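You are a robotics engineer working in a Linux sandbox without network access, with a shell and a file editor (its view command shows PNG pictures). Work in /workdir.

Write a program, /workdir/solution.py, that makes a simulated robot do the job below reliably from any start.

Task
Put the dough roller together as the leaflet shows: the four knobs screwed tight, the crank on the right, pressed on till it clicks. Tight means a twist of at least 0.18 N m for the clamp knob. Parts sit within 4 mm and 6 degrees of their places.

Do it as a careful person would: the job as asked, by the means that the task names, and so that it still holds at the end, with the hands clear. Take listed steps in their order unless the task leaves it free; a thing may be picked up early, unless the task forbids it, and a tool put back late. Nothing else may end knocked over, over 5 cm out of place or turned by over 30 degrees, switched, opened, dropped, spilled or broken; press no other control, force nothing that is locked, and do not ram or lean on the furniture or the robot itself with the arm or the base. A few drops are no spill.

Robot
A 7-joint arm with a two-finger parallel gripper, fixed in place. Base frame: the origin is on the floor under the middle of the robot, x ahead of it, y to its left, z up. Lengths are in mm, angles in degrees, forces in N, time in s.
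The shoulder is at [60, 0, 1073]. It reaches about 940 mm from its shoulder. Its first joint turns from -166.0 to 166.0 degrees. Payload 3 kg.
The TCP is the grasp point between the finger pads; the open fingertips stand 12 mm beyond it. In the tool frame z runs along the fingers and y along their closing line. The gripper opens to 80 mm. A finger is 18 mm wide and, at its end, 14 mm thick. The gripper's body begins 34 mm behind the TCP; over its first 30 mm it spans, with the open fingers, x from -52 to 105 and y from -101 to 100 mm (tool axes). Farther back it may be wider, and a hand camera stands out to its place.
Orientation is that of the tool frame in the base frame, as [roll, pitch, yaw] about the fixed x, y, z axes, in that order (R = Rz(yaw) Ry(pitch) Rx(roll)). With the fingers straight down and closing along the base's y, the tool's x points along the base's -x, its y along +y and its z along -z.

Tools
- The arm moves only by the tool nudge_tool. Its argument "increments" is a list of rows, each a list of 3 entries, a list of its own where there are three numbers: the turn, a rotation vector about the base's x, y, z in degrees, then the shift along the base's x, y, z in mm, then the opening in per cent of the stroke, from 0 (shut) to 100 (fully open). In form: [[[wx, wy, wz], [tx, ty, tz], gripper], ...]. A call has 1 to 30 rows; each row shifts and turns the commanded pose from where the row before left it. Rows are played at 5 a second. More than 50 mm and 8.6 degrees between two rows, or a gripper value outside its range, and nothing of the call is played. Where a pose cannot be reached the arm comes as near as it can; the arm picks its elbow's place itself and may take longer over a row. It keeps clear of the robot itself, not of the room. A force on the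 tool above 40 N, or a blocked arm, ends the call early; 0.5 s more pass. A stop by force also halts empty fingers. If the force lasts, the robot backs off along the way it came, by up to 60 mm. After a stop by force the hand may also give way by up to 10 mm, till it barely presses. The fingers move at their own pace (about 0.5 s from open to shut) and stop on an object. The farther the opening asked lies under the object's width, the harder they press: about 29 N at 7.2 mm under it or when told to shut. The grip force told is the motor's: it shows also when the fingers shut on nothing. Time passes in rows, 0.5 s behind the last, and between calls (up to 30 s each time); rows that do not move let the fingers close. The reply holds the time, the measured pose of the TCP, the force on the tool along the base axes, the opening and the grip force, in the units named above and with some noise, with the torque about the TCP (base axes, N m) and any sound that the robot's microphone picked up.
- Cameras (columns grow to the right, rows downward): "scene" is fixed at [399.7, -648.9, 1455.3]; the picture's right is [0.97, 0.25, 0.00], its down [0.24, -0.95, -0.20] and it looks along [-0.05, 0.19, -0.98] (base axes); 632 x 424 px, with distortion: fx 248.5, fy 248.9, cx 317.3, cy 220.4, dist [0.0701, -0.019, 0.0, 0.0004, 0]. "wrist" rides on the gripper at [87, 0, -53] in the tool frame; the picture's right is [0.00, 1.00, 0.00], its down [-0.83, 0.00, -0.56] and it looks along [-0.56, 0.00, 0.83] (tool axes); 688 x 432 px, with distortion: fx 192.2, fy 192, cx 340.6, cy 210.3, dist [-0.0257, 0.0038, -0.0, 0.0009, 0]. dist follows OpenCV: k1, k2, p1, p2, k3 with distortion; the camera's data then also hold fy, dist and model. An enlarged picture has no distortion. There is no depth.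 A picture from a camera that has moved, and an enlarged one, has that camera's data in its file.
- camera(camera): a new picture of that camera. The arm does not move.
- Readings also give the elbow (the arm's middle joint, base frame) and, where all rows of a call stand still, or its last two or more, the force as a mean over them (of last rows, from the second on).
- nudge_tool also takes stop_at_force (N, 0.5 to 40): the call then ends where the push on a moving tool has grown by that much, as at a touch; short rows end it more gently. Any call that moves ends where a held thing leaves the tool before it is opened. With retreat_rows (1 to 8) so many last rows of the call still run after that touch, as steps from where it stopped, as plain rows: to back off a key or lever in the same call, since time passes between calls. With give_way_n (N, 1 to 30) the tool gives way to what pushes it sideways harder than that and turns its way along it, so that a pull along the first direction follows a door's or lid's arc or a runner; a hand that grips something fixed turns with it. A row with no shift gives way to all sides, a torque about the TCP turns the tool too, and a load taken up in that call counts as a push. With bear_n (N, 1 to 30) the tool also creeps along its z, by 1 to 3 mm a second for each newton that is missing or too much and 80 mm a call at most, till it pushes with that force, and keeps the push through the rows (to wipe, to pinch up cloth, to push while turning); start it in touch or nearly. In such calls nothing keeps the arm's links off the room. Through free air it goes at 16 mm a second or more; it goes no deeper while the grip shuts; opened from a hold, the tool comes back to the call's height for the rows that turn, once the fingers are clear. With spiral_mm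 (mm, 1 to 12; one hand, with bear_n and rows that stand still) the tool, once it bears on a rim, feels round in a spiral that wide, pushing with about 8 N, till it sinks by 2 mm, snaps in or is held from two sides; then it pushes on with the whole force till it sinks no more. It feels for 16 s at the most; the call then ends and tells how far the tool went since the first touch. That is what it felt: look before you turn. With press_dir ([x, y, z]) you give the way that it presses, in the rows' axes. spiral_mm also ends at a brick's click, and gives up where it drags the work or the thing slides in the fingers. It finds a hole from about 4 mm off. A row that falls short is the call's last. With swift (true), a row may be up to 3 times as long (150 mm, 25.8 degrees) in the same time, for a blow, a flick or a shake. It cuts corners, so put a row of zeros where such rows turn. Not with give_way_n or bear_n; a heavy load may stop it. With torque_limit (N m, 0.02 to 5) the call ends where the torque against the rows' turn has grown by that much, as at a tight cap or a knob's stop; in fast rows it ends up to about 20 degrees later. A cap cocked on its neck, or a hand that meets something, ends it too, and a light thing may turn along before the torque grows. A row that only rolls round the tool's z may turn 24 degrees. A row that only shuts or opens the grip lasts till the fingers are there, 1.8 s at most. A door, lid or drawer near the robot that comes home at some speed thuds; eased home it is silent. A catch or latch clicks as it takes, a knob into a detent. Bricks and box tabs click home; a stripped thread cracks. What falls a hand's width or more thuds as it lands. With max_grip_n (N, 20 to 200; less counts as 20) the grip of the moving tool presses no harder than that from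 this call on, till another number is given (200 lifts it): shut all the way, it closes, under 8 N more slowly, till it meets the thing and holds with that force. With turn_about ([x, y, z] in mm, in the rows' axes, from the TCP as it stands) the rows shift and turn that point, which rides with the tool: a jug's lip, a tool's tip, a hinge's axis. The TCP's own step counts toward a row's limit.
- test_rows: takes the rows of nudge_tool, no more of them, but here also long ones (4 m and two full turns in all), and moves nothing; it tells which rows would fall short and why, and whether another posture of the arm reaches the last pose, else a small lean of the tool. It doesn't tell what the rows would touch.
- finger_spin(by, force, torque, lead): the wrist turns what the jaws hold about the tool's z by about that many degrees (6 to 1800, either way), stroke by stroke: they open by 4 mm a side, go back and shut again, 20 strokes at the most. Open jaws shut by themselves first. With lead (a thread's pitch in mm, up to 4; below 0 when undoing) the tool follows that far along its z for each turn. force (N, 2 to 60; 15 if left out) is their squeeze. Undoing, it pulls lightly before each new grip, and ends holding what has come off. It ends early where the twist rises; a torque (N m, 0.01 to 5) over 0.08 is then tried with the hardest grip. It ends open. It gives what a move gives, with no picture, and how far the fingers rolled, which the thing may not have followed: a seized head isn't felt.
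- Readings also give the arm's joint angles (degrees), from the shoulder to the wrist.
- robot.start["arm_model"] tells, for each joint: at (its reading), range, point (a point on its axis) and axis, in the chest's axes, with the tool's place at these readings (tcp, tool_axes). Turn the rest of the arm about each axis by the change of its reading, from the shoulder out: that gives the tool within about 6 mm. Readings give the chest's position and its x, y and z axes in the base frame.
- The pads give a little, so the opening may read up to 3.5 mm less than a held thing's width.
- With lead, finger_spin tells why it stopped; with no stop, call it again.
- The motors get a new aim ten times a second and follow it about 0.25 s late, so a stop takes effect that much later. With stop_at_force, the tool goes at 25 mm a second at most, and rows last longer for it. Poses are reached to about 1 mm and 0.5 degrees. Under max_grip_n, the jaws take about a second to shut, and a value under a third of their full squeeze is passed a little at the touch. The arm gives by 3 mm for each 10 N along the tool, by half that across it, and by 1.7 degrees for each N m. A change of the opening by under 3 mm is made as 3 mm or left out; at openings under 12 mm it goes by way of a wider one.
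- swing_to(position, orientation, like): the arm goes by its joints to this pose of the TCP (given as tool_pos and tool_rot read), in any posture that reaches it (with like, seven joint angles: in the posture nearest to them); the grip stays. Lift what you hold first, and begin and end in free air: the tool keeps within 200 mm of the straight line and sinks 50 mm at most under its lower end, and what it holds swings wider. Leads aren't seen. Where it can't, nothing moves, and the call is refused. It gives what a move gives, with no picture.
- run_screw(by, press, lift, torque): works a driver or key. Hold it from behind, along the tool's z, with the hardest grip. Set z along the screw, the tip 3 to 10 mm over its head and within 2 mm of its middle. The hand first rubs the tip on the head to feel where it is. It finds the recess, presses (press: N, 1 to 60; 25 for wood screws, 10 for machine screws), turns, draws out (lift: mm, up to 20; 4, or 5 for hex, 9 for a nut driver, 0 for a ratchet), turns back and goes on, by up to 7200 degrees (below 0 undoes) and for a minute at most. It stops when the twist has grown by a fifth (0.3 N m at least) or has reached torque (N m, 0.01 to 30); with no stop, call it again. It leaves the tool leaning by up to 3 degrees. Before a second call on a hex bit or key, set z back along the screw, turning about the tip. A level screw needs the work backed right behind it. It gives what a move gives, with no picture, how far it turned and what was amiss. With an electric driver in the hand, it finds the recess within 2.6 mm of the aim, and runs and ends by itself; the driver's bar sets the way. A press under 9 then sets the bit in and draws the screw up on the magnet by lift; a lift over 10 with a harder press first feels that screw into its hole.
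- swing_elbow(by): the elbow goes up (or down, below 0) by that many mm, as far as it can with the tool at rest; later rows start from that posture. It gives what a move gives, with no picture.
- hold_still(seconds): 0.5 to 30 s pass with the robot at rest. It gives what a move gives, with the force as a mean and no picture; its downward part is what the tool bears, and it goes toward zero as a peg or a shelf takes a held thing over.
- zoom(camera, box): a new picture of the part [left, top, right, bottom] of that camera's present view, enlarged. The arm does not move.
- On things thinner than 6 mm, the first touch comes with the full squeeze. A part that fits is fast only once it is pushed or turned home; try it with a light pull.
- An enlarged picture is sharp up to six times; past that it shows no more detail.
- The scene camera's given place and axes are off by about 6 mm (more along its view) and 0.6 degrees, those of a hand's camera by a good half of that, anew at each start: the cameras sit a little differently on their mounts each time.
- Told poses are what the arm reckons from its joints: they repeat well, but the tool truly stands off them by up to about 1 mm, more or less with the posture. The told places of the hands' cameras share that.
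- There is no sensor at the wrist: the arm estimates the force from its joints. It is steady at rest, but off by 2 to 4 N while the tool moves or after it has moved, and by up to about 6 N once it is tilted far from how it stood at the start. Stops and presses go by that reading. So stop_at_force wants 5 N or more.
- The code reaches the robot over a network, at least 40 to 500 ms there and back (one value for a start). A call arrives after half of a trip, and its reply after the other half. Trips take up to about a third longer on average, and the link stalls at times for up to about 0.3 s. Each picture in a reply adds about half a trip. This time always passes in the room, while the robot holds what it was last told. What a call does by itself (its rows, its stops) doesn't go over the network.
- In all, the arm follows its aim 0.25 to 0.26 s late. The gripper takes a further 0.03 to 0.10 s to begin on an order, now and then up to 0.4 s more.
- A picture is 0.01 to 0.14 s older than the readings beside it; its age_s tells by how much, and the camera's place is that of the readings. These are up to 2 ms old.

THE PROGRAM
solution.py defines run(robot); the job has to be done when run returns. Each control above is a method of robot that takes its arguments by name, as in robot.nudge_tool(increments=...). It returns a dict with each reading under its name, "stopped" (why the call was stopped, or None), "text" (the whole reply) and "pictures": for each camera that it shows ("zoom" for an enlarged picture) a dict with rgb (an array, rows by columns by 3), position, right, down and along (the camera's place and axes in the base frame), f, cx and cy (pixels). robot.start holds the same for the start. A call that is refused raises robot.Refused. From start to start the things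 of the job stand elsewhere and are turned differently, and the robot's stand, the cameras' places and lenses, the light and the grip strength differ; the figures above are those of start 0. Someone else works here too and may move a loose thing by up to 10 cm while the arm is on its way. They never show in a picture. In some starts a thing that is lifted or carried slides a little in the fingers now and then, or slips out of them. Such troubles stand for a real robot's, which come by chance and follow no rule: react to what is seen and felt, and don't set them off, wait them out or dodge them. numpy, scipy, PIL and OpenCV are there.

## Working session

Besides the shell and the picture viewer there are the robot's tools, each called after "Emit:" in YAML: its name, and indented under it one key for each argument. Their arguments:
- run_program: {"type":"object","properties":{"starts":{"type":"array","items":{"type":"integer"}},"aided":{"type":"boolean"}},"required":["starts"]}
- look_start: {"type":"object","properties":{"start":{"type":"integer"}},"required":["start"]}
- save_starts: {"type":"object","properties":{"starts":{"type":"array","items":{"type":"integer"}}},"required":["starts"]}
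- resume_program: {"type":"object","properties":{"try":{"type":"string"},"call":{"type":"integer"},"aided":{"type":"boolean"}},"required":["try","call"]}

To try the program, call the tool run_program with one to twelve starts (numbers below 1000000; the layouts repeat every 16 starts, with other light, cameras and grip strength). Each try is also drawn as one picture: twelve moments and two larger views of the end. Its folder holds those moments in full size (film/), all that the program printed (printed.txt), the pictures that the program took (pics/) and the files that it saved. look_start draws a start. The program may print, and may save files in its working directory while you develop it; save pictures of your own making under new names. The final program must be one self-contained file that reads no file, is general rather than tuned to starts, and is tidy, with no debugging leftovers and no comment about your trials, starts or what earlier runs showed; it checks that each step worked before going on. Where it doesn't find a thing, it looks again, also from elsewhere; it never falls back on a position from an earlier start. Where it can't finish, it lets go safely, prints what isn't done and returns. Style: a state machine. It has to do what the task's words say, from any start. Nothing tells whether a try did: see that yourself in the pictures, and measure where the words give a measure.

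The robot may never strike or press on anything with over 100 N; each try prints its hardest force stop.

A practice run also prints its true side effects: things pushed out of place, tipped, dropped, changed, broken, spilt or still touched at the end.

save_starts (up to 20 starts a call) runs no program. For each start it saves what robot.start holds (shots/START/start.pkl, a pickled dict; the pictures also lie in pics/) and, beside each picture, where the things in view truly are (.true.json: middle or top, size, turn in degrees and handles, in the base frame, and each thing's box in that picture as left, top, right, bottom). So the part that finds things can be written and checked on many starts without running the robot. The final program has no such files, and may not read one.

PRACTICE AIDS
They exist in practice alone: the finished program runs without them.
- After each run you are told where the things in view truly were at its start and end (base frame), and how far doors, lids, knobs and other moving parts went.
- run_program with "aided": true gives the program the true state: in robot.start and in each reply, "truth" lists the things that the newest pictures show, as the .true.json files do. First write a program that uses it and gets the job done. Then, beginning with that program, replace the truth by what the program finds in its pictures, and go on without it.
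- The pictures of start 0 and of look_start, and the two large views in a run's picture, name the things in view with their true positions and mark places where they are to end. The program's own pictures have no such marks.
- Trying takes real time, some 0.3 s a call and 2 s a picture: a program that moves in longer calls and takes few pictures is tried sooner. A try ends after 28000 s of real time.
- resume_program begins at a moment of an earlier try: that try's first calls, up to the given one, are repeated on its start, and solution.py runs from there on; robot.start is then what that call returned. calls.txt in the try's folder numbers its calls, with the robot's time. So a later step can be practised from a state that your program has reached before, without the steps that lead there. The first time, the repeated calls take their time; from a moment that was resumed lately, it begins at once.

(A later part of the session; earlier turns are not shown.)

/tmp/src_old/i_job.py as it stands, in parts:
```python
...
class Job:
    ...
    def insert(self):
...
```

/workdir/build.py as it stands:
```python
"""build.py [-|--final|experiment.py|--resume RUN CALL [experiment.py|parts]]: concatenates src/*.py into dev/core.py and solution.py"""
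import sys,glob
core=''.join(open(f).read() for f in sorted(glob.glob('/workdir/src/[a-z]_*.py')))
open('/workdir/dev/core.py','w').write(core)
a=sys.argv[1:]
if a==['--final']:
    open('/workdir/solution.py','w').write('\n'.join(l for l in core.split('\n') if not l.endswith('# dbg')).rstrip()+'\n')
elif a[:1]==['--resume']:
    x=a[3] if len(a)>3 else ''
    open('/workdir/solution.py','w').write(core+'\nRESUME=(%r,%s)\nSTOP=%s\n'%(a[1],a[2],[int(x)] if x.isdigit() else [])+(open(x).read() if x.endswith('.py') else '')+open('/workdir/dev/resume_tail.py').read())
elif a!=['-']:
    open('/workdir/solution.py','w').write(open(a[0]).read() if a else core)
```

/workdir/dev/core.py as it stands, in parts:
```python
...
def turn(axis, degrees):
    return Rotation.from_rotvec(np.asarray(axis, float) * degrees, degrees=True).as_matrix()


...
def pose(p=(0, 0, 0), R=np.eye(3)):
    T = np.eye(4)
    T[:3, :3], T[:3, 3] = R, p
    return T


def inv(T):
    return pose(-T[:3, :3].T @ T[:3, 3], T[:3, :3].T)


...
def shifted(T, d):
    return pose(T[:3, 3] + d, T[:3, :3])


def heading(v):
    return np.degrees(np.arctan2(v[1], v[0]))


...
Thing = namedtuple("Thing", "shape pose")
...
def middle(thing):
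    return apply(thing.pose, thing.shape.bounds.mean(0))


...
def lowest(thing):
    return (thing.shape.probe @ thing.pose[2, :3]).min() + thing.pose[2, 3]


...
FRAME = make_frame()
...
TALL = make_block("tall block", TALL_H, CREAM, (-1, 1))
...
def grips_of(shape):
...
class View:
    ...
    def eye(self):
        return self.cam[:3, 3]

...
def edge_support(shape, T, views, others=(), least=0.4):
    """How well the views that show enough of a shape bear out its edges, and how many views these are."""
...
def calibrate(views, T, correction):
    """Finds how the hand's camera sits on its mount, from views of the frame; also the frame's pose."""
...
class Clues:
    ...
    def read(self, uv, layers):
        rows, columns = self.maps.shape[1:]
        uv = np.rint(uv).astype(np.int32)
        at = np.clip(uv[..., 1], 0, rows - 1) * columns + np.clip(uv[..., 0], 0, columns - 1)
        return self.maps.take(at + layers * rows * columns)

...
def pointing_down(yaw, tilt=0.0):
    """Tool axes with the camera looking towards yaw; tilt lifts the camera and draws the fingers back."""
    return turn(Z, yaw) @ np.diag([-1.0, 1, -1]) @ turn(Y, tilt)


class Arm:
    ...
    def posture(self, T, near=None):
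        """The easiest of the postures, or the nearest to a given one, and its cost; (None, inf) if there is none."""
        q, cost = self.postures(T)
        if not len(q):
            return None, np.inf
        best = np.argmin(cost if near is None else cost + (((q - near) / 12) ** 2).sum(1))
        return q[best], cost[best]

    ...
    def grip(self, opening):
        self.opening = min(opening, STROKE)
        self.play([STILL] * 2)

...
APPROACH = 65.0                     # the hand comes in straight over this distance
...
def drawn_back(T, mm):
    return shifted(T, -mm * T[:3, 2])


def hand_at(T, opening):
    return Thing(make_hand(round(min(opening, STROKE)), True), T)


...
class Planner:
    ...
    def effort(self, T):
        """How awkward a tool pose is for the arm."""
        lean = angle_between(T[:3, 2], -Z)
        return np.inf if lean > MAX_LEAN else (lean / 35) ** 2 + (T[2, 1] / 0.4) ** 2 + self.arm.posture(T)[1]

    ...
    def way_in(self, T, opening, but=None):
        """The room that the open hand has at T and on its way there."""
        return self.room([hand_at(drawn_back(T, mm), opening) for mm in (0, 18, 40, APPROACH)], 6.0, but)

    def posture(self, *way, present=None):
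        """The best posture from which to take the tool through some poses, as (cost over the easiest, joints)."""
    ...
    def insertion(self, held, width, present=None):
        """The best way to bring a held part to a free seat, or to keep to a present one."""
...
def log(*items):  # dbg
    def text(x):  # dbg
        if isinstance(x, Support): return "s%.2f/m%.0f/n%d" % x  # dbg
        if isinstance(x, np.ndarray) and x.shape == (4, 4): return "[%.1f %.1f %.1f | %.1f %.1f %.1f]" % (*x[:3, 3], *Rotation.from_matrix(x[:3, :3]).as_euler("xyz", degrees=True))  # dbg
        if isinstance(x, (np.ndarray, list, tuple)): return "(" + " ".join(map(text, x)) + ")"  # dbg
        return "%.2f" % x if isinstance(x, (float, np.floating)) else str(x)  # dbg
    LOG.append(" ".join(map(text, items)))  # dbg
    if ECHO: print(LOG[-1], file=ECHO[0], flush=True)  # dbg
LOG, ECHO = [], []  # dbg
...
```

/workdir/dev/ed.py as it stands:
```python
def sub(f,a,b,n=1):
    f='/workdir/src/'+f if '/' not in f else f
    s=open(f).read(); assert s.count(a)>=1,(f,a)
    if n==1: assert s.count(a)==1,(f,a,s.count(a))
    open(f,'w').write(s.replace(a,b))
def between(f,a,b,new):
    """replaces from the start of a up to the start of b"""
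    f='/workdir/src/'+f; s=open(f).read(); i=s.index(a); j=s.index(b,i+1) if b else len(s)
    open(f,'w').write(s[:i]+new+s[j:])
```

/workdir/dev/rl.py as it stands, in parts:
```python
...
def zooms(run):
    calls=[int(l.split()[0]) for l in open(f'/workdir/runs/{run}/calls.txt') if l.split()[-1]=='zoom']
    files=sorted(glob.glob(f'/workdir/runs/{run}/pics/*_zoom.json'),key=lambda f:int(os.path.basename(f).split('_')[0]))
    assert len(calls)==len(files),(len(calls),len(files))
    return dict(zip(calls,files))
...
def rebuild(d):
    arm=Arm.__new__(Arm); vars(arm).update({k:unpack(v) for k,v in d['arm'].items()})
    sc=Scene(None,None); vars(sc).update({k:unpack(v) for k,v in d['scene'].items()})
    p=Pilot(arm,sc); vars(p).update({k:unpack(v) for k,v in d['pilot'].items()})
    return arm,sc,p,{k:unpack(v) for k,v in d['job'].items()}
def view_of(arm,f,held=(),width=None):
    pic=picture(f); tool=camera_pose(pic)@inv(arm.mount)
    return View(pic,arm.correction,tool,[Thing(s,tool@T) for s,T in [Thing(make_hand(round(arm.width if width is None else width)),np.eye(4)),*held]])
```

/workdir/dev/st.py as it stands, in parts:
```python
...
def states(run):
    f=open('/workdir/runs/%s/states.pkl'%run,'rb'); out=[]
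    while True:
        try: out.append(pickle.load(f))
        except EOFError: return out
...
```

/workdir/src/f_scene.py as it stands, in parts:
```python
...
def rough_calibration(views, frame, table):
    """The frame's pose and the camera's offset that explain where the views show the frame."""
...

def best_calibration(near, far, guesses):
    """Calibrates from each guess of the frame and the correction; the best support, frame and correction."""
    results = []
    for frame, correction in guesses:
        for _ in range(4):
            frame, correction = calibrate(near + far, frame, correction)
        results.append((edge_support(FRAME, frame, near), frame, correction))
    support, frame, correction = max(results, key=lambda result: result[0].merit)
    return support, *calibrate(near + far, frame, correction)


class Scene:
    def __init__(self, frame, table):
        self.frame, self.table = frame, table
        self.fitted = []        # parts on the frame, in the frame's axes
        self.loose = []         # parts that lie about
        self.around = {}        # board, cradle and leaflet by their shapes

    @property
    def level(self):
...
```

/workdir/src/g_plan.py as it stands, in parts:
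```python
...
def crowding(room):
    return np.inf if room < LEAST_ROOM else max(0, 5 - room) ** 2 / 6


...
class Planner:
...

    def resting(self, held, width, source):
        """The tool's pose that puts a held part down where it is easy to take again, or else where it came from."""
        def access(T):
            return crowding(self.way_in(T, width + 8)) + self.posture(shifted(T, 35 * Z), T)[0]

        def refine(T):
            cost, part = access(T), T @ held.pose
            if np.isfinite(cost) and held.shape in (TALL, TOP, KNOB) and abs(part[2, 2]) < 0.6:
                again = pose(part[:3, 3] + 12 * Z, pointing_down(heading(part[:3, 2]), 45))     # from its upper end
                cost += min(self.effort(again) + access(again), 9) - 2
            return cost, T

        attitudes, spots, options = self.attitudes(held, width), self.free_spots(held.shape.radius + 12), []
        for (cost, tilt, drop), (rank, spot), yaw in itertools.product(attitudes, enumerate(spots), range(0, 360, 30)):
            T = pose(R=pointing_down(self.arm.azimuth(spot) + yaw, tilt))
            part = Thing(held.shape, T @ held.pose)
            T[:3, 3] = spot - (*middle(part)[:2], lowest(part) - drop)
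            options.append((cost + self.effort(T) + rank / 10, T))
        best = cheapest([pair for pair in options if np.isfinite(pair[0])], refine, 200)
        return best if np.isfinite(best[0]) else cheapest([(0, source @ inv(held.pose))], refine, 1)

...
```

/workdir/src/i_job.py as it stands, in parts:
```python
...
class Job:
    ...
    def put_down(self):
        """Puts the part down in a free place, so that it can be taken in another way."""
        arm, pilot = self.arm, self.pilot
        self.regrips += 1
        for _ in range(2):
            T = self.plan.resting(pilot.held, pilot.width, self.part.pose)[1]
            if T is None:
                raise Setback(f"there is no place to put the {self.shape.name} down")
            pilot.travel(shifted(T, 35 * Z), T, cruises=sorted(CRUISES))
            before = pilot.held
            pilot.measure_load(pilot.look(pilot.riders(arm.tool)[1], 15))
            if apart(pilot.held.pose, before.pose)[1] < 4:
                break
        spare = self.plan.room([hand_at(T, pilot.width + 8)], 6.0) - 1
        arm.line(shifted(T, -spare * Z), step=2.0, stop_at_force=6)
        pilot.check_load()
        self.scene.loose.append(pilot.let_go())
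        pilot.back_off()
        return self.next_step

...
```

View /workdir/runs/062_start85/film.png

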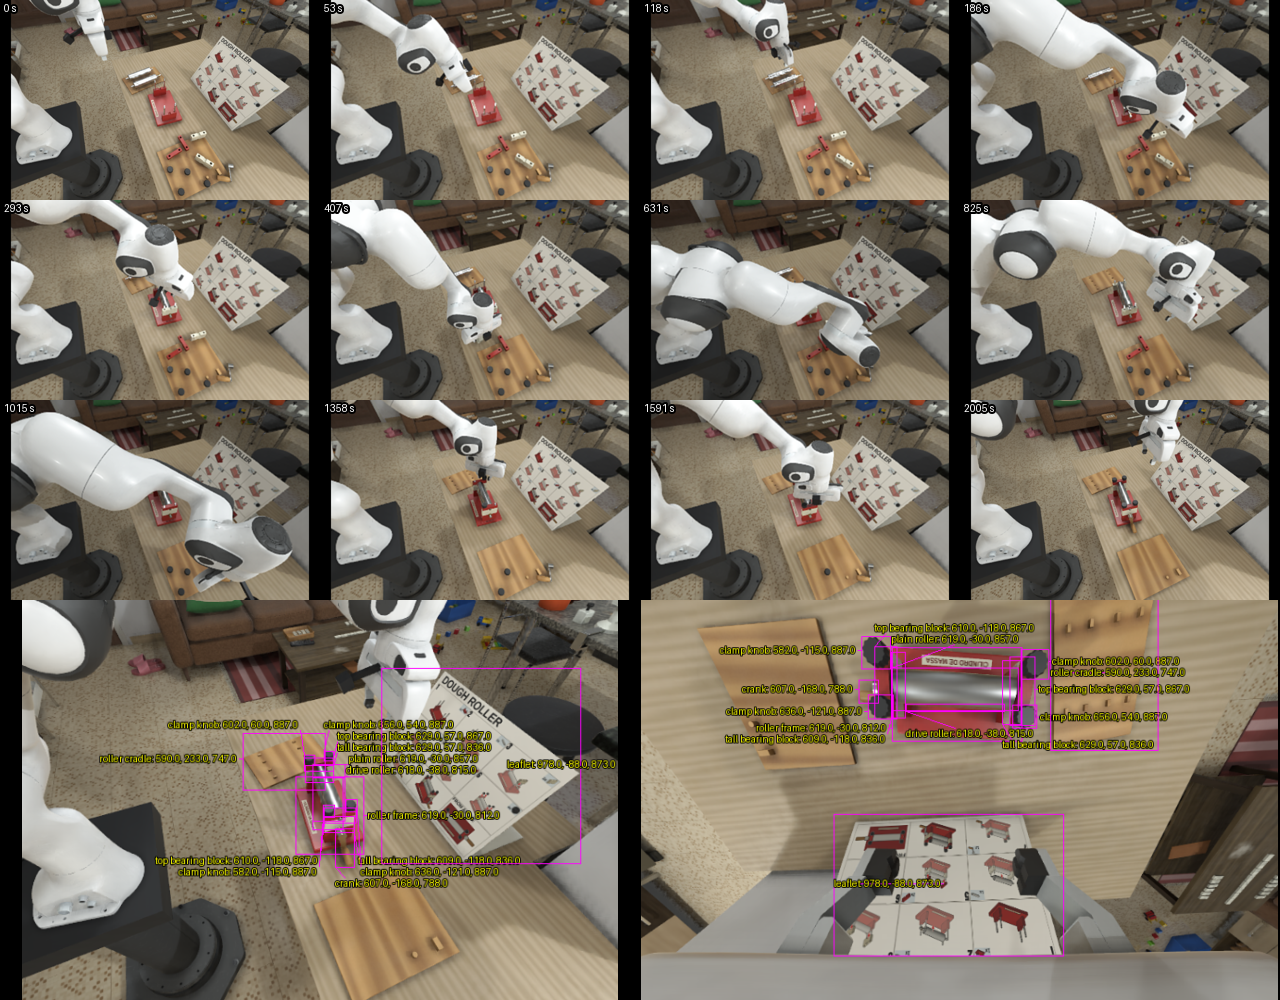

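```bash
cd /workdir && grep -v "shot\|strayed\|route\|seen [^t]\|seen top" runs/062_start85/log.txt | sed -n '/STATE pick 544/,/STATE done/p' | cut -c1-150; grep -A1 "STATE choose 410\|STATE put_down 384\|STATE pick 424\|STATE pick 357" runs/062_start85/log.txt; cat dev/st.py | head -30; sed -n 1,60p dev/t_mc.py
```

```text
STATE pick 544.20 cpu 103 wall 852
    call 261
  OFF POSTURE (-28.14 4.38 6.24 137.47 -0.85 38.15 -19.00) (-20.00 4.40 -1.90 137.40 0.60 38.20 -20.10)
  last look s0.97/m145/n1 (0.24 0.10)  (-20.10 18.20 -1.60 137.80 1.80 24.00 -21.00)
  gripped (-0.35 0.04 -0.36) 41.30 of 42.00
STATE lift 570.40 cpu 103 wall 871
    call 270
STATE carry 574.00 cpu 103 wall 876
    call 272
  in hand s0.85/m95/n1 s0.85/m95/n1 moved (-0.14 -0.03 0.13 0.07 -0.26 0.09) w 41.30 
STATE put_down 574.00 cpu 104 wall 877
    call 273
  in hand s0.90/m105/n1 s0.90/m105/n1 moved (0.12 0.02 0.82 0.01 2.68 -0.02) w 41.20 
STATE next_step 599.80 cpu 106 wall 912
    call 280
STATE choose 599.80 cpu 106 wall 912
    call 280
  seen tall block [720.0 -190.4 748.0 | -172.4 89.8 81.1] s0.96/m330/n2 1.00 
  grasp [-9.4 0.0 9.4 | 180.0 45.0 180.0] 76 80.00
STATE pick 612.80 cpu 110 wall 929
    call 288
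  last look s0.93/m168/n1 (0.33 0.47)  (-38.90 54.30 11.30 80.30 38.40 65.30 52.50)
  gripped (0.63 0.51 0.63) 75.60 of 76
STATE lift 639.70 cpu 110 wall 950
    call 297
STATE carry 643.30 cpu 110 wall 956
    call 299
  in hand s0.98/m91/n1 s0.98/m92/n1 moved (0.39 0.05 0.55 -0.00 0.24 0.04) w 75.60 
  insertion [-88.0 0.0 95.5 | 0.0 0.0 0.0] 0 [631.0 66.4 844.8 | -180.0 45.2 83.5]
  HEARD heard: thud
SETBACK the tall block has slipped out of the fingers
STATE recover 646.90 cpu 111 wall 963
    call 301
STATE next_step 648.20 cpu 111 wall 964
    call 302
STATE search 648.20 cpu 111 wall 964
    call 302
  seen tall block [719.0 -194.7 748.9 | -0.0 88.0 66.1] s0.87/m259/n2 1.00 
STATE choose 656.90 cpu 114 wall 974
    call 309
  seen tall block [718.9 -194.8 748.7 | 21.0 89.9 87.1] s0.86/m299/n2 0.78 
  grasp [-9.4 0.0 -9.4 | 0.0 -45.0 180.0] 76 80.00
STATE pick 671.60 cpu 118 wall 990
    call 316
  last look s0.91/m161/n1 (0.60 0.42)  (-36.00 50.20 6.80 87.10 46.80 60.40 52.10)
  gripped (0.57 0.25 0.00) 75.50 of 76
STATE lift 695.20 cpu 118 wall 1007
    call 325
STATE carry 698.80 cpu 119 wall 1013
    call 327
  in hand s0.98/m91/n1 s0.98/m92/n1 moved (0.04 0.04 0.90 -0.08 -0.06 0.04) w 75.50 
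  insertion [-88.0 0.0 95.5 | 180.0 0.0 0.0] 0 [631.1 67.3 845.3 | -179.9 44.9 83.5]
  frame s0.90/m421/n1 (-0.23 -0.03 -0.03)  (0.90 0.90 0.90)
STATE align 715.50 cpu 120 wall 1045
    call 332
  in hand s0.92/m82/n1 s0.92/m83/n1 moved (0.14 -0.05 0.02 -0.02 -0.21 -0.07) w 75.50 
STATE slide_on 722.10 cpu 121 wall 1056
    call 336
  entered -4.35 (-1.10 1.90 3.10) None
  fed 1.65 (-0.30 -0.10 8.50) None
STATE release 729.80 cpu 121 wall 1070
    call 339
STATE check 734.80 cpu 121 wall 1077
    call 342
  frame s0.90/m810/n2 (0.29 -0.21 0.03)  (0.90 0.65 0.65)
  examined tall block s0.84/m232/n2 (-0.19 -0.59 1.20) 0.05 
STATE done 748.70 cpu 123 wall 1091
STATE pick 357.70 cpu 78 wall 637
    call 180
--
STATE put_down 384.50 cpu 79 wall 664
    call 192
--
STATE choose 410.60 cpu 80 wall 699
    call 199
--
STATE pick 424.10 cpu 85 wall 717
    call 207
import sys,pickle,numpy as np
np.set_printoptions(precision=1,suppress=True,linewidth=200)
def states(run):
    f=open('/workdir/runs/%s/states.pkl'%run,'rb'); out=[]
    while True:
        try: out.append(pickle.load(f))
        except EOFError: return out
if __name__=='__main__':
    for c,n,d in states(sys.argv[1]):
        if int(sys.argv[2])<=c<=int(sys.argv[3]): a=d['arm']; print(c,n,a['tool'][:3,3],a['tool'][:3,2].round(2).tolist(),a['joints'],a['width'])
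"""t_mc.py shape-name n seed: regrasp chains from random rests, with slides"""
from rl import *
name,n,seed=sys.argv[1],int(sys.argv[2]),int(sys.argv[3]); rng=np.random.default_rng(seed)
shape={s.name.split()[0]:s for s in JOINTS}[name]
runs=[os.path.basename(os.path.dirname(f)) for f in sorted(glob.glob('/workdir/runs/03[29]*/states.pkl'))]
def floor(sc,p):
    b=sc.around.get(BOARD); q=apply(inv(b.pose),p)
    return sc.level+(BOARD_H if abs(q[0])<105 and abs(q[1])<125 else 0)
def settle(sc,t):
    if t.shape is not CRANK:
        axis,angle,*_=min(STANDS[t.shape],key=lambda s:abs(angle_between(t.pose[:3,:3]@s[0],Z)-s[1]))
        a=t.pose[:3,:3]@axis; k=np.cross(Z,a)
        if np.linalg.norm(k)>1e-6: t=Thing(t.shape,about(middle(t),turn(unit(k),angle-angle_between(a,Z)))@t.pose)
    return Thing(t.shape,shifted(t.pose,(floor(sc,middle(t))-lowest(t))*Z))
def label(t):
    k=np.argmax(np.abs(t.pose[2,:3])); return '+-'[int(t.pose[2,k]<0)]+'xyz'[k]
for i in range(n):
    rng=np.random.default_rng(seed*1000+i)
    run=runs[rng.integers(len(runs))]
    S=[s for s in states(run) if s[1]=='pick' and s[2]['job']['shape'][1]==shape.name]
    arm,sc,p,j=rebuild(S[rng.integers(len(S))][2]); P=p.plan
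    old=min(sc.loose,key=lambda t:np.linalg.norm(middle(t)-middle(j['part']))); sc.forget(old)
    R,h,_=shape.rests[i%len(shape.rests)]
    while True:
        t=settle(sc,Thing(shape,pose(middle(old)+rng.uniform(-70,70,3),turn(Z,rng.uniform(0,360))@R)))
        if gap(t,sc.standing(),5)>1 and not overlap(t,sc.around[BOARD],1): break
    out=[]; t0=time.time(); failed=[]
    if len(sys.argv)>4 and i%len(shape.rests)!=int(sys.argv[4]): continue
    for k in range(7):
        sc.loose.append(t); out.append(label(t))
        c,g=P.grasp(t,P.insertion)
        if not g: c,g=P.grasp(t,P.easing)
        if not g: out.append('NOGRASP gap %.0f'%gap(t,sc.standing(t),30)); break
        sc.forget(t); H=inv(g.grip.tool); out.append('(w%d l%.0f)'%(g.grip.width,angle_between((t.pose@g.grip.tool)[:3,2],-Z)))
        if rng.random()<0.3: H=pose(rng.uniform(-7,7,3)*(1,0,1),turn(Y,rng.uniform(-10,10)))@H; out.append('slid')
        held=Thing(shape,H)
        if P.insertion(held,g.grip.width)[1]: out.append('OK'); break
        c,T=P.resting(held,g.grip.width,t.pose); out.append('c%.0f'%c)
        if T is None: out.append('NOPLACE'); break
        t=Thing(shape,T@H); d=lowest(t)-floor(sc,middle(t))
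        if d>1: out.append('d%.0f'%d)
        t=settle(sc,t)
    else: out.append('ENDLESS')
    print(i,name,run[-2:],'%.0fs'%(time.time()-t0),' '.join(out),flush=True)
```

```bash
cd /workdir/dev && cat rl.py && cat > t_85.py <<'EOF'
from rl import *
S=states('062_start85')
for call in (180,207):
    arm,sc,p,j=rebuild([s for s in S if s[0]==call][-1][2]); P=p.plan
    t=min(sc.loose,key=lambda t:np.linalg.norm(middle(t)-middle(j['part'])))
    print(call,t.pose[:3,3].round(),heading(t.pose[:3,2]))
    for g in grips_of(TALL):
        T=t.pose@g.tool
        if T[2,2]<-0.4 and abs(g.tool[2,2])>0.4 and lowest(hand_at(T,g.width+7))>sc.level+1.5:
            print(' w',g.width,'at',g.tool[:3,3].round(1),'dir',T[:3,2].round(2),'cam',T[2,0].round(2),'eff %.1f'%P.effort(T),'way %.1f'%P.way_in(T,80,t),'post %.1f'%P.posture(drawn_back(T,APPROACH),T)[0],'ins %.1f'%P.insertion(Thing(TALL,inv(g.tool)),g.width)[0])
EOF
python3 t_85.py | awk '$0 !~ /cam -/'
```

```text
"""offline replay helpers"""
import sys,json,glob,os
sys.path.insert(0,'/workdir/dev')
from xlib import *
import core
from st import states
exec(open('/workdir/dev/resume_tail.py').read().split('def restore')[0])
def zooms(run):
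    calls=[int(l.split()[0]) for l in open(f'/workdir/runs/{run}/calls.txt') if l.split()[-1]=='zoom']
    files=sorted(glob.glob(f'/workdir/runs/{run}/pics/*_zoom.json'),key=lambda f:int(os.path.basename(f).split('_')[0]))
    assert len(calls)==len(files),(len(calls),len(files))
    return dict(zip(calls,files))
def picture(f):
    d=json.load(open(f)); d['rgb']=cv2.imread(f[:-4]+'png')[...,::-1].copy(); return d
def rebuild(d):
    arm=Arm.__new__(Arm); vars(arm).update({k:unpack(v) for k,v in d['arm'].items()})
    sc=Scene(None,None); vars(sc).update({k:unpack(v) for k,v in d['scene'].items()})
    p=Pilot(arm,sc); vars(p).update({k:unpack(v) for k,v in d['pilot'].items()})
    return arm,sc,p,{k:unpack(v) for k,v in d['job'].items()}
def view_of(arm,f,held=(),width=None):
    pic=picture(f); tool=camera_pose(pic)@inv(arm.mount)
    return View(pic,arm.correction,tool,[Thing(s,tool@T) for s,T in [Thing(make_hand(round(arm.width if width is None else width)),np.eye(4)),*held]])
180 [721. -94. 748.] 147.4813474376085
 w 76 at [-9.4  0.  -9.4] dir [-0.6  0.4 -0.7] cam 0.71 eff inf way -22.5 post inf ins 3.2
 w 76 at [-10.8   0.  -10.8] dir [-0.6  0.4 -0.7] cam 0.71 eff inf way -23.5 post inf ins 3.2
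 w 76 at [-9.7  0.  -5.6] dir [-0.4  0.3 -0.9] cam 0.5 eff 0.8 way 2.2 post inf ins inf
 w 76 at [-11.5   0.   -6.6] dir [-0.4  0.3 -0.9] cam 0.5 eff 0.8 way 4.0 post inf ins inf
 w 76 at [-9.7  0.   5.6] dir [ 0.4 -0.3 -0.9] cam 0.49 eff 0.8 way -31.9 post 2.9 ins inf
 w 76 at [-11.5   0.    6.6] dir [ 0.4 -0.3 -0.9] cam 0.49 eff 0.8 way -31.4 post 2.9 ins inf
 w 76 at [-9.4  0.   9.4] dir [ 0.6 -0.4 -0.7] cam 0.7 eff 2.7 way -29.5 post 0.7 ins 3.2
 w 76 at [-10.8   0.   10.8] dir [ 0.6 -0.4 -0.7] cam 0.7 eff 2.7 way -28.9 post 0.5 ins 3.2
207 [ 540. -191.  748.] -81.58283048167148
 w 76 at [-9.4  0.  -9.4] dir [ 0.1 -0.7 -0.7] cam 0.7 eff 2.2 way -26.6 post 0.0 ins 3.2
 w 76 at [-10.8   0.  -10.8] dir [ 0.1 -0.7 -0.7] cam 0.7 eff 2.2 way -26.1 post 0.0 ins 3.2
 w 76 at [-9.7  0.  -5.6] dir [ 0.1 -0.5 -0.9] cam 0.5 eff 1.1 way -31.6 post 0.0 ins inf
 w 76 at [-11.5   0.   -6.6] dir [ 0.1 -0.5 -0.9] cam 0.5 eff 1.1 way -31.8 post 0.0 ins inf
 w 76 at [-9.7  0.   5.6] dir [-0.1  0.5 -0.9] cam 0.5 eff 0.8 way 2.7 post 0.0 ins inf
 w 76 at [-11.5   0.    6.6] dir [-0.1  0.5 -0.9] cam 0.5 eff 0.8 way 4.5 post 0.0 ins inf
 w 76 at [-9.4  0.   9.4] dir [-0.1  0.7 -0.7] cam 0.71 eff 1.7 way 1.6 post 0.0 ins 3.2
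 w 76 at [-10.8   0.   10.8] dir [-0.1  0.7 -0.7] cam 0.71 eff 1.7 way 1.6 post 0.0 ins 3.2
```

```bash
cd /workdir && grep -n "def resting" -A24 src/g_plan.py && python3 - <<'EOF'
import sys; sys.path.insert(0,'dev')
from ed import *
if 'def resting(self, held, width, source):' in open('src/g_plan.py').read():
    sub('g_plan.py','def resting(self, held, width, source):','def resting(self, held, width, source, tried=()):')
    sub('g_plan.py','''        def access(T):
            return crowding(self.way_in(T, width + 8)) + self.posture(shifted(T, 35 * Z), T)[0]
''','''        def access(T, margin=0.0):
            return crowding(self.way_in(T, width + 8) - margin) + self.posture(shifted(T, 35 * Z), T)[0]
''')
    sub('g_plan.py','access(again), 9) - 2','access(again, 1.5), 9) - 2')
    sub('g_plan.py','''            options.append((cost + self.effort(T) + rank / 10, T))
''','''            before = sum(np.linalg.norm((other[:3, 3] - spot)[:2]) < 25 for other in tried)
            options.append((cost + self.effort(T) + rank / 10 + before, T))
''')
    sub('i_job.py','self.plan.resting(pilot.held, pilot.width, self.part.pose)[1]','self.plan.resting(pilot.held, pilot.width, self.part.pose, self.tried)[1]')
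    sub('/workdir/dev/t_mc.py','c,T=P.resting(held,g.grip.width,t.pose)','failed+=[t.pose,t.pose@g.grip.tool]; c,T=P.resting(held,g.grip.width,t.pose,failed)')
    sub('/workdir/dev/t_mc.py',"03[29]*","062*")
EOF
python3 build.py - && cd dev && (timeout 560 python3 t_mc.py tall 36 11 > /tmp/mc1.txt 2>&1 & timeout 560 python3 t_mc.py top 32 12 > /tmp/mc2.txt 2>&1; wait); cat /tmp/mc1.txt /tmp/mc2.txt | cut -c1-170
```

```text
214:    def resting(self, held, width, source):
215-        """The tool's pose that puts a held part down where it is easy to take again, or else where it came from."""
216-        def access(T):
217-            return crowding(self.way_in(T, width + 8)) + self.posture(shifted(T, 35 * Z), T)[0]
218-
219-        def refine(T):
220-            cost, part = access(T), T @ held.pose
221-            if np.isfinite(cost) and held.shape in (TALL, TOP, KNOB) and abs(part[2, 2]) < 0.6:
222-                again = pose(part[:3, 3] + 12 * Z, pointing_down(heading(part[:3, 2]), 45))     # from its upper end
223-                cost += min(self.effort(again) + access(again), 9) - 2
224-            return cost, T
225-
226-        attitudes, spots, options = self.attitudes(held, width), self.free_spots(held.shape.radius + 12), []
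227-        for (cost, tilt, drop), (rank, spot), yaw in itertools.product(attitudes, enumerate(spots), range(0, 360, 30)):
228-            T = pose(R=pointing_down(self.arm.azimuth(spot) + yaw, tilt))
229-            part = Thing(held.shape, T @ held.pose)
230-            T[:3, 3] = spot - (*middle(part)[:2], lowest(part) - drop)
231-            options.append((cost + self.effort(T) + rank / 10, T))
232-        best = cheapest([pair for pair in options if np.isfinite(pair[0])], refine, 200)
233-        return best if np.isfinite(best[0]) else cheapest([(0, source @ inv(held.pose))], refine, 1)
234-
235-    def view_pose(self, target, yaw, tilt, distance):
236-        """A tool pose from which the camera sees the target; yaw counts from the way out from the robot."""
237-        R = pointing_down(self.arm.azimuth(target) + yaw, tilt)
238-        return pose(target - R @ (SIGHT * distance + self.arm.mount[:3, 3]), R)
0 tall 91 0s +z (w16 l0) OK
1 tall 85 7s -x (w42 l0) c6 -x (w76 l45) slid OK
2 tall 91 4s +y (w16 l30) OK
3 tall 92 0s +z (w16 l0) OK
4 tall 92 2s -x (w76 l30) OK
5 tall 78 4s +y (w16 l45) slid OK
6 tall 95 0s +z (w16 l0) slid OK
7 tall 80 2s -x (w76 l30) OK
8 tall 85 5s +y (w16 l45) OK
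9 tall 88 0s +z (w16 l0) OK
10 tall 91 2s -x (w76 l30) OK
11 tall 91 7s +y (w16 l30) slid c8 +y (w16 l45) OK
12 tall 91 0s +z (w16 l0) OK
13 tall 77 2s -x (w76 l45) slid OK
14 tall 78 4s +y (w16 l45) OK
15 tall 91 1s +z (w16 l0) OK
16 tall 80 1s -x (w76 l30) slid OK
17 tall 82 2s +y (w16 l45) OK
18 tall 78 0s +z (w16 l0) OK
19 tall 86 2s -x (w76 l45) slid OK
20 tall 78 3s +y (w16 l30) OK
21 tall 81 0s +z (w16 l0) OK
22 tall 91 6s -x (w42 l0) slid c7 -x (w76 l45) OK
23 tall 81 4s +y (w16 l45) slid OK
24 tall 80 0s +z (w16 l0) slid OK
25 tall 78 6s -x (w42 l0) c5 -x (w76 l30) OK
26 tall 77 4s +y (w16 l45) OK
27 tall 78 0s +z (w16 l0) OK
28 tall 95 4s -x (w42 l0) c5 -x (w76 l30) OK
29 tall 85 7s +y (w16 l30) OK
30 tall 95 0s +z (w16 l0) OK
31 tall 95 7s -x (w76 l30) slid c7 -x (w76 l30) OK
32 tall 82 2s +y (w16 l45) OK
33 tall 80 0s +z (w16 l15) slid OK
34 tall 80 4s -x (w42 l45) c9 -x (w76 l30) OK
35 tall 82 5s +y (w42 l15) c7 +y (w16 l45) OK
0 top 77 3s +z (w76 l0) slid OK
1 top 92 3s -x (w76 l30) OK
2 top 92 8s +y (w16 l60) slid OK
3 top 77 12s -z (w76 l15) c13 +x (w76 l45) slid OK
4 top 81 5s +z (w16 l0) slid OK
5 top 77 2s -x (w76 l30) OK
6 top 86 6s +y (w16 l30) slid OK
7 top 82 23s -z (w16 l0) slid c24 -z (w76 l45) slid c8 +x (w20 l0) c6 +x (w76 l45) OK
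8 top 85 4s +z (w76 l0) slid OK
9 top 85 4s -x (w20 l0) c5 -x (w76 l30) OK
10 top 95 5s +y (w16 l30) slid OK
11 top 91 10s -z (w76 l30) slid c10 -x (w76 l30) OK
12 top 88 1s +z (w76 l0) OK
13 top 78 1s -x (w76 l30) OK
14 top 95 5s +y (w16 l30) OK
15 top 78 12s -z (w76 l30) c11 +x (w76 l45) OK
16 top 95 3s +z (w76 l0) OK
17 top 85 2s -x (w76 l30) OK
18 top 82 6s +y (w16 l45) OK
19 top 80 14s -z (w76 l45) slid c8 -x (w76 l45) OK
20 top 88 3s +z (w16 l0) OK
21 top 81 1s -x (w76 l45) OK
22 top 91 9s +y (w16 l30) OK
23 top 78 10s -z (w76 l15) c13 -x (w76 l45) OK
24 top 85 1s +z (w76 l0) OK
25 top 91 5s -x (w76 l0) slid c5 -x (w76 l45) OK
26 top 81 7s +y (w16 l30) OK
27 top 92 16s -z (w76 l30) slid c11 -x (w76 l30) slid c8 -x (w76 l45) slid OK
28 top 91 2s +z (w16 l0) OK
29 top 77 1s -x (w76 l30) OK
30 top 85 9s +y (w16 l45) OK
31 top 85 12s -z (w76 l15) slid c16 d6 +x (w76 l30) OK
```

```bash
cd /workdir/dev && (timeout 540 python3 t_mc.py knob 24 13 > /tmp/mc1.txt 2>&1 & timeout 540 python3 t_mc.py crank 24 14 > /tmp/mc2.txt 2>&1; wait); cat /tmp/mc1.txt /tmp/mc2.txt | cut -c1-150
```

```text
0 knob 92 0s +z (w25 l0) OK
1 knob 86 10s -z (w25 l25) c12 -y (w25 l45) slid OK
2 knob 91 2s -x (w25 l30) OK
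3 knob 91 1s +z (w25 l0) OK
4 knob 77 6s -z (w25 l25) c11 +y (w25 l45) OK
5 knob 81 8s -x (w20 l0) slid c7 d2 -x (w25 l45) OK
6 knob 82 0s +z (w25 l0) OK
7 knob 82 13s -z (w25 l25) c12 -x (w25 l45) OK
8 knob 92 3s -x (w25 l45) slid c4 +z (w25 l0) OK
9 knob 92 0s +z (w25 l0) slid OK
10 knob 88 17s -z (w25 l25) c12 -y (w25 l30) OK
11 knob 81 6s -x (w25 l30) slid c6 -x (w25 l45) OK
12 knob 82 0s +z (w25 l0) OK
13 knob 77 8s -z (w25 l25) c11 +y (w25 l30) OK
14 knob 85 2s -x (w25 l45) OK
15 knob 81 0s +z (w25 l0) OK
16 knob 86 11s -z (w25 l25) c12 +x (w25 l45) slid OK
17 knob 80 2s -x (w25 l30) slid OK
18 knob 95 0s +z (w25 l0) OK
19 knob 92 8s -z (w25 l25) c11 +y (w25 l45) slid OK
20 knob 80 2s -x (w25 l45) slid OK
21 knob 78 0s +z (w25 l0) OK
22 knob 92 6s -z (w25 l25) c11 +y (w25 l45) OK
23 knob 80 2s -x (w25 l30) slid OK
0 crank 85 8s +z (w20 l30) OK
1 crank 86 1s -y (w20 l0) slid OK
2 crank 85 1s +y (w56 l0) OK
3 crank 91 14s +z (w20 l30) slid c6 -y (w20 l4) OK
4 crank 92 2s -y (w20 l0) OK
5 crank 82 2s +y (w20 l30) c1 +y (w20 l0) OK
6 crank 86 7s +z (w20 l30) OK
7 crank 81 3s -y (w20 l0) OK
8 crank 80 1s +y (w20 l0) slid OK
9 crank 78 9s +z (w20 l30) OK
10 crank 85 1s -y (w20 l0) OK
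11 crank 77 1s +y (w20 l0) OK
12 crank 95 14s +z (w20 l45) slid OK
13 crank 81 7s -y (w20 l0) OK
14 crank 88 2s +y (w20 l45) c3 +y (w20 l0) slid OK
15 crank 86 11s +z (w20 l45) OK
16 crank 91 1s -y (w20 l0) OK
17 crank 95 2s +y (w20 l0) OK
18 crank 77 8s +z (w20 l30) OK
19 crank 82 2s -y (w20 l15) OK
20 crank 85 0s +y NOGRASP gap 30
21 crank 81 8s +z (w20 l30) OK
22 crank 85 0s -y NOGRASP gap 30
23 crank 80 1s +y (w20 l0) OK
```

```bash
cd /workdir && grep -H "calibrated" runs/062_*/log.txt runs/055_*/log.txt | cut -c1-160; grep -n "^frame" runs/062_start92/log.txt; grep -B6 -A2 "SETBACK the top block has moved\|SETBACK the knob has moved" runs/062_start92/log.txt runs/062_start82/log.txt | grep -v "shot\|call" | cut -c1-170
```

```text
runs/062_start74/log.txt:calibrated [346.5 467.2 740.5 | 0.0 0.0 -50.4] [3.8 1.5 -0.1 | -0.1 -0.4 -0.1] s0.90/m3210/n5 
runs/062_start77/log.txt:calibrated [22.3 550.5 740.4 | 0.0 -0.0 18.6] [2.2 0.3 4.9 | 0.3 -0.1 0.1] s0.87/m2996/n5 
runs/062_start78/log.txt:calibrated [292.3 405.5 739.8 | 0.0 0.0 -44.0] [3.1 -5.1 -9.8 | 0.1 -0.1 -0.1] s0.88/m3069/n5 
runs/062_start80/log.txt:calibrated [438.8 -440.5 740.4 | 0.0 0.0 -34.2] [5.5 -0.2 -0.0 | -0.1 -0.2 -0.5] s0.87/m3047/n5 
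runs/062_start81/log.txt:calibrated [152.9 430.8 740.0 | 0.0 -0.0 -18.7] [2.8 -1.5 -2.8 | 0.1 -0.1 -0.3] s0.83/m2674/n5 
runs/062_start82/log.txt:calibrated [439.6 428.8 740.1 | -0.0 -0.0 -47.8] [4.3 -1.1 1.2 | 0.1 -0.1 -0.0] s0.86/m2860/n5 
runs/062_start85/log.txt:calibrated [619.8 -30.5 740.1 | 0.0 -0.0 -96.6] [0.9 1.4 3.8 | 0.2 0.3 -0.0] s0.90/m3139/n5 
runs/062_start86/log.txt:calibrated [460.6 -389.6 739.7 | 0.0 0.0 -158.2] [5.2 -0.1 -0.4 | -0.0 -0.1 -0.3] s0.87/m3014/n5 
runs/062_start88/log.txt:calibrated [127.2 584.5 741.0 | -0.0 0.0 164.5] [3.1 -4.0 -2.6 | 0.3 0.1 -0.0] s0.89/m3061/n5 
runs/062_start91/log.txt:calibrated [242.0 550.7 740.3 | 0.0 -0.0 19.5] [1.4 -0.1 8.7 | -0.3 -0.1 0.1] s0.85/m2911/n5 
runs/062_start92/log.txt:calibrated [382.8 529.4 740.5 | 0.0 0.0 145.5] [0.2 2.8 -5.6 | -0.4 0.1 0.2] s0.61/m1135/n5 
runs/062_start92/log.txt:calibrated [382.9 529.4 739.8 | -0.0 0.0 -34.5] [0.0 2.5 -4.9 | -0.4 0.1 0.2] s0.82/m2627/n5 
runs/062_start95/log.txt:calibrated [361.7 421.1 740.4 | 0.0 0.0 -28.2] [4.4 0.1 -0.5 | -0.0 0.0 -0.0] s0.87/m2970/n5 
runs/055_start72/log.txt:calibrated [127.4 584.0 740.4 | -0.0 0.0 164.5] [0.4 0.4 -0.8 | -0.0 -0.2 -0.6] s0.87/m2921/n5 
runs/055_start73/log.txt:calibrated [347.6 -435.5 740.7 | -0.0 0.0 18.4] [4.4 -1.3 -1.0 | -0.2 -0.2 -0.1] s0.86/m2917/n5 
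runs/055_start75/log.txt:calibrated [241.8 550.3 739.8 | -0.0 -0.0 19.5] [0.3 1.9 1.5 | -0.4 0.1 -0.3] s0.83/m2782/n5 
runs/055_start76/log.txt:calibrated [382.5 530.6 740.3 | 0.0 0.0 -34.4] [2.0 -1.3 0.0 | -0.0 -0.1 -0.3] s0.88/m3036/n5 
runs/055_start79/log.txt:calibrated [361.8 420.0 739.7 | -0.0 -0.0 -28.2] [2.1 -0.4 1.2 | 0.2 0.2 0.1] s0.83/m2699/n5 
runs/055_start83/log.txt:calibrated [559.1 29.0 740.1 | 0.0 0.0 114.0] [1.6 -1.5 -2.0 | 0.1 0.0 0.1] s0.88/m3103/n5 
runs/055_start84/log.txt:calibrated [358.7 354.6 740.3 | 0.0 -0.0 -49.2] [-2.2 3.6 -11.0 | 0.2 0.3 0.2] s0.87/m2946/n5 
runs/055_start87/log.txt:calibrated [519.1 -429.5 740.1 | 0.0 -0.0 51.1] [4.2 0.6 1.7 | -0.2 0.1 -0.1] s0.86/m2867/n5 
2:frame [382.5 525.3 733.8 | 0.0 0.0 145.3] s0.59/m183/n1 
21:frame [382.1 525.4 733.6 | -0.0 -0.0 -34.7] s0.87/m547/n1 
runs/062_start92/log.txt-  grasp [0.0 0.0 9.0 | 180.0 0.0 90.0] 16 36
runs/062_start92/log.txt-STATE pick 526.10 cpu 105 wall 874
runs/062_start92/log.txt-  route room 25.00 to [602.2 428.9 832.0 | 179.8 -0.1 -156.2] up 16.16 down 91.73
runs/062_start92/log.txt-  last look s0.05/m-119/n1 (0.77 0.28)  (36.60 42.20 2.10 92.70 -1.70 45.30 15.40)
runs/062_start92/log.txt:SETBACK the top block has moved
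runs/062_start92/log.txt-STATE recover 541.90 cpu 105 wall 887
--
runs/062_start82/log.txt-  grasp [-0.0 0.0 6.0 | 180.0 0.0 -67.5] 25.50 45.50
runs/062_start82/log.txt-STATE pick 445.10 cpu 108 wall 842
runs/062_start82/log.txt-  route room 25.00 to [698.6 282.6 829.3 | -179.8 0.5 -59.6] up 43.42 down 95.50
runs/062_start82/log.txt-  last look s0.00/m-58/n1 (0.00 10.00)  (23.30 43.60 0.50 90.70 0.20 45.50 -96.60)
runs/062_start82/log.txt:SETBACK the knob has moved
runs/062_start82/log.txt-STATE recover 460.40 cpu 108 wall 855
```

```bash
cd /workdir && python3 - <<'EOF'
import sys; sys.path.insert(0,'dev')
from ed import *
between('f_scene.py','def best_calibration(near, far, guesses):','class Scene:','''def best_calibration(near, far, guesses):
    """Calibrates from each guess of the frame, either way round, and the correction; the best support and result."""
    results = []
    for (frame, correction), yaw in itertools.product(guesses, (0, 180)):
        frame = frame @ pose(R=turn(Z, yaw))
        for _ in range(4):
            frame, correction = calibrate(near + far, frame, correction)
        results.append((edge_support(FRAME, frame, near), frame, correction))
    log("  calibrations", [result[0] for result in results])  # dbg
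    support, frame, correction = max(results, key=lambda result: result[0].merit)
    return support, *calibrate(near + far, frame, correction)


''')
EOF
python3 build.py - && cd dev && cat > t_92.py <<'EOF'
from rl import *
run='062_start92'; Z_=zooms(run); S=states(run)
print([(c,n) for c,n,_ in S[:6]], list(Z_)[:16])
arm,sc,p,j=rebuild(S[0][2])
calls=[c for c in Z_ if S[0][0]<c<=S[1][0]]
views=[view_of(arm,Z_[c]) for c in calls]; far,near=views[-10:-5],views[-5:]
print(heading(sc.frame[:3,0]))
t=time.time()
frame,corr=rough_calibration(near,sc.frame,sc.table)
s,frame,corr=best_calibration(near,far,[(frame,arm.correction@corr),(sc.frame,np.eye(4))])
print(s,frame[:3,3],heading(frame[:3,0]),core.LOG[-1],time.time()-t)
EOF
python3 t_92.py; sed -i "s/out.append('NOGRASP gap %.0f'%gap(t,sc.standing(t),30))/out.append('NOGRASP gap %.0f r %.0f'%(gap(t,sc.standing(t),30),np.linalg.norm((middle(t)-arm.shoulder)[:2])))/" t_mc.py; sed 's/^for i in range(n):/for i in (20,22):/' t_mc.py > t_mc2.py; python3 t_mc2.py crank 24 14; python3 - <<'EOF'
from rl import *
arm,sc,p,j=rebuild(states('062_start85')[5][2])
for tilt in (0,-10,-20,-30,-45,-60):
    r=max(r for r in range(600,1000,5) if arm.posture(pose((60+r,0,757),pointing_down(0,tilt)))[0] is not None); print(tilt,r)
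print(arm.limits)
EOF
```

```text
[(5, 'survey'), (38, 'find_frame'), (41, 'survey'), (74, 'next_step'), (74, 'choose'), (81, 'pick')] [2, 3, 5, 8, 11, 14, 17, 20, 23, 26, 29, 32, 35, 38, 39, 41]
145.31032438864574
Support(share=np.float64(0.8475111986533338), merit=np.float64(2800.7107399038537), views=5) [382.8 529.3 739.8] -34.50174528131541   calibrations (s0.61/m1133/n5 s0.85/m2800/n5 s0.61/m1135/n5 s0.85/m2801/n5) 14.833117485046387
20 crank 85 1s +y NOGRASP gap 30 r 861
22 crank 85 0s -y NOGRASP gap 30 r 878
0 795
-10 825
-20 850
-30 870
-45 885
-60 875
[[-164.  164.]
 [ -99.   99.]
 [-164.  164.]
 [   6.  174.]
 [-164.  164.]
 [ -33.  179.]
 [-209.  119.]]
```

```bash
cd /workdir && python3 build.py --final && python3 dev/lint.py; python3 -c "import solution" && cp solution.py dev/final_v6.py && wc -l solution.py && grep -c "dbg\|log(\"" solution.py; md5sum solution.py
```

```text
long lines []
undefined set()
open/dbg []
2294 solution.py
0
4cc0085f4febbfc5a118bf04315c3d0a  solution.py
```

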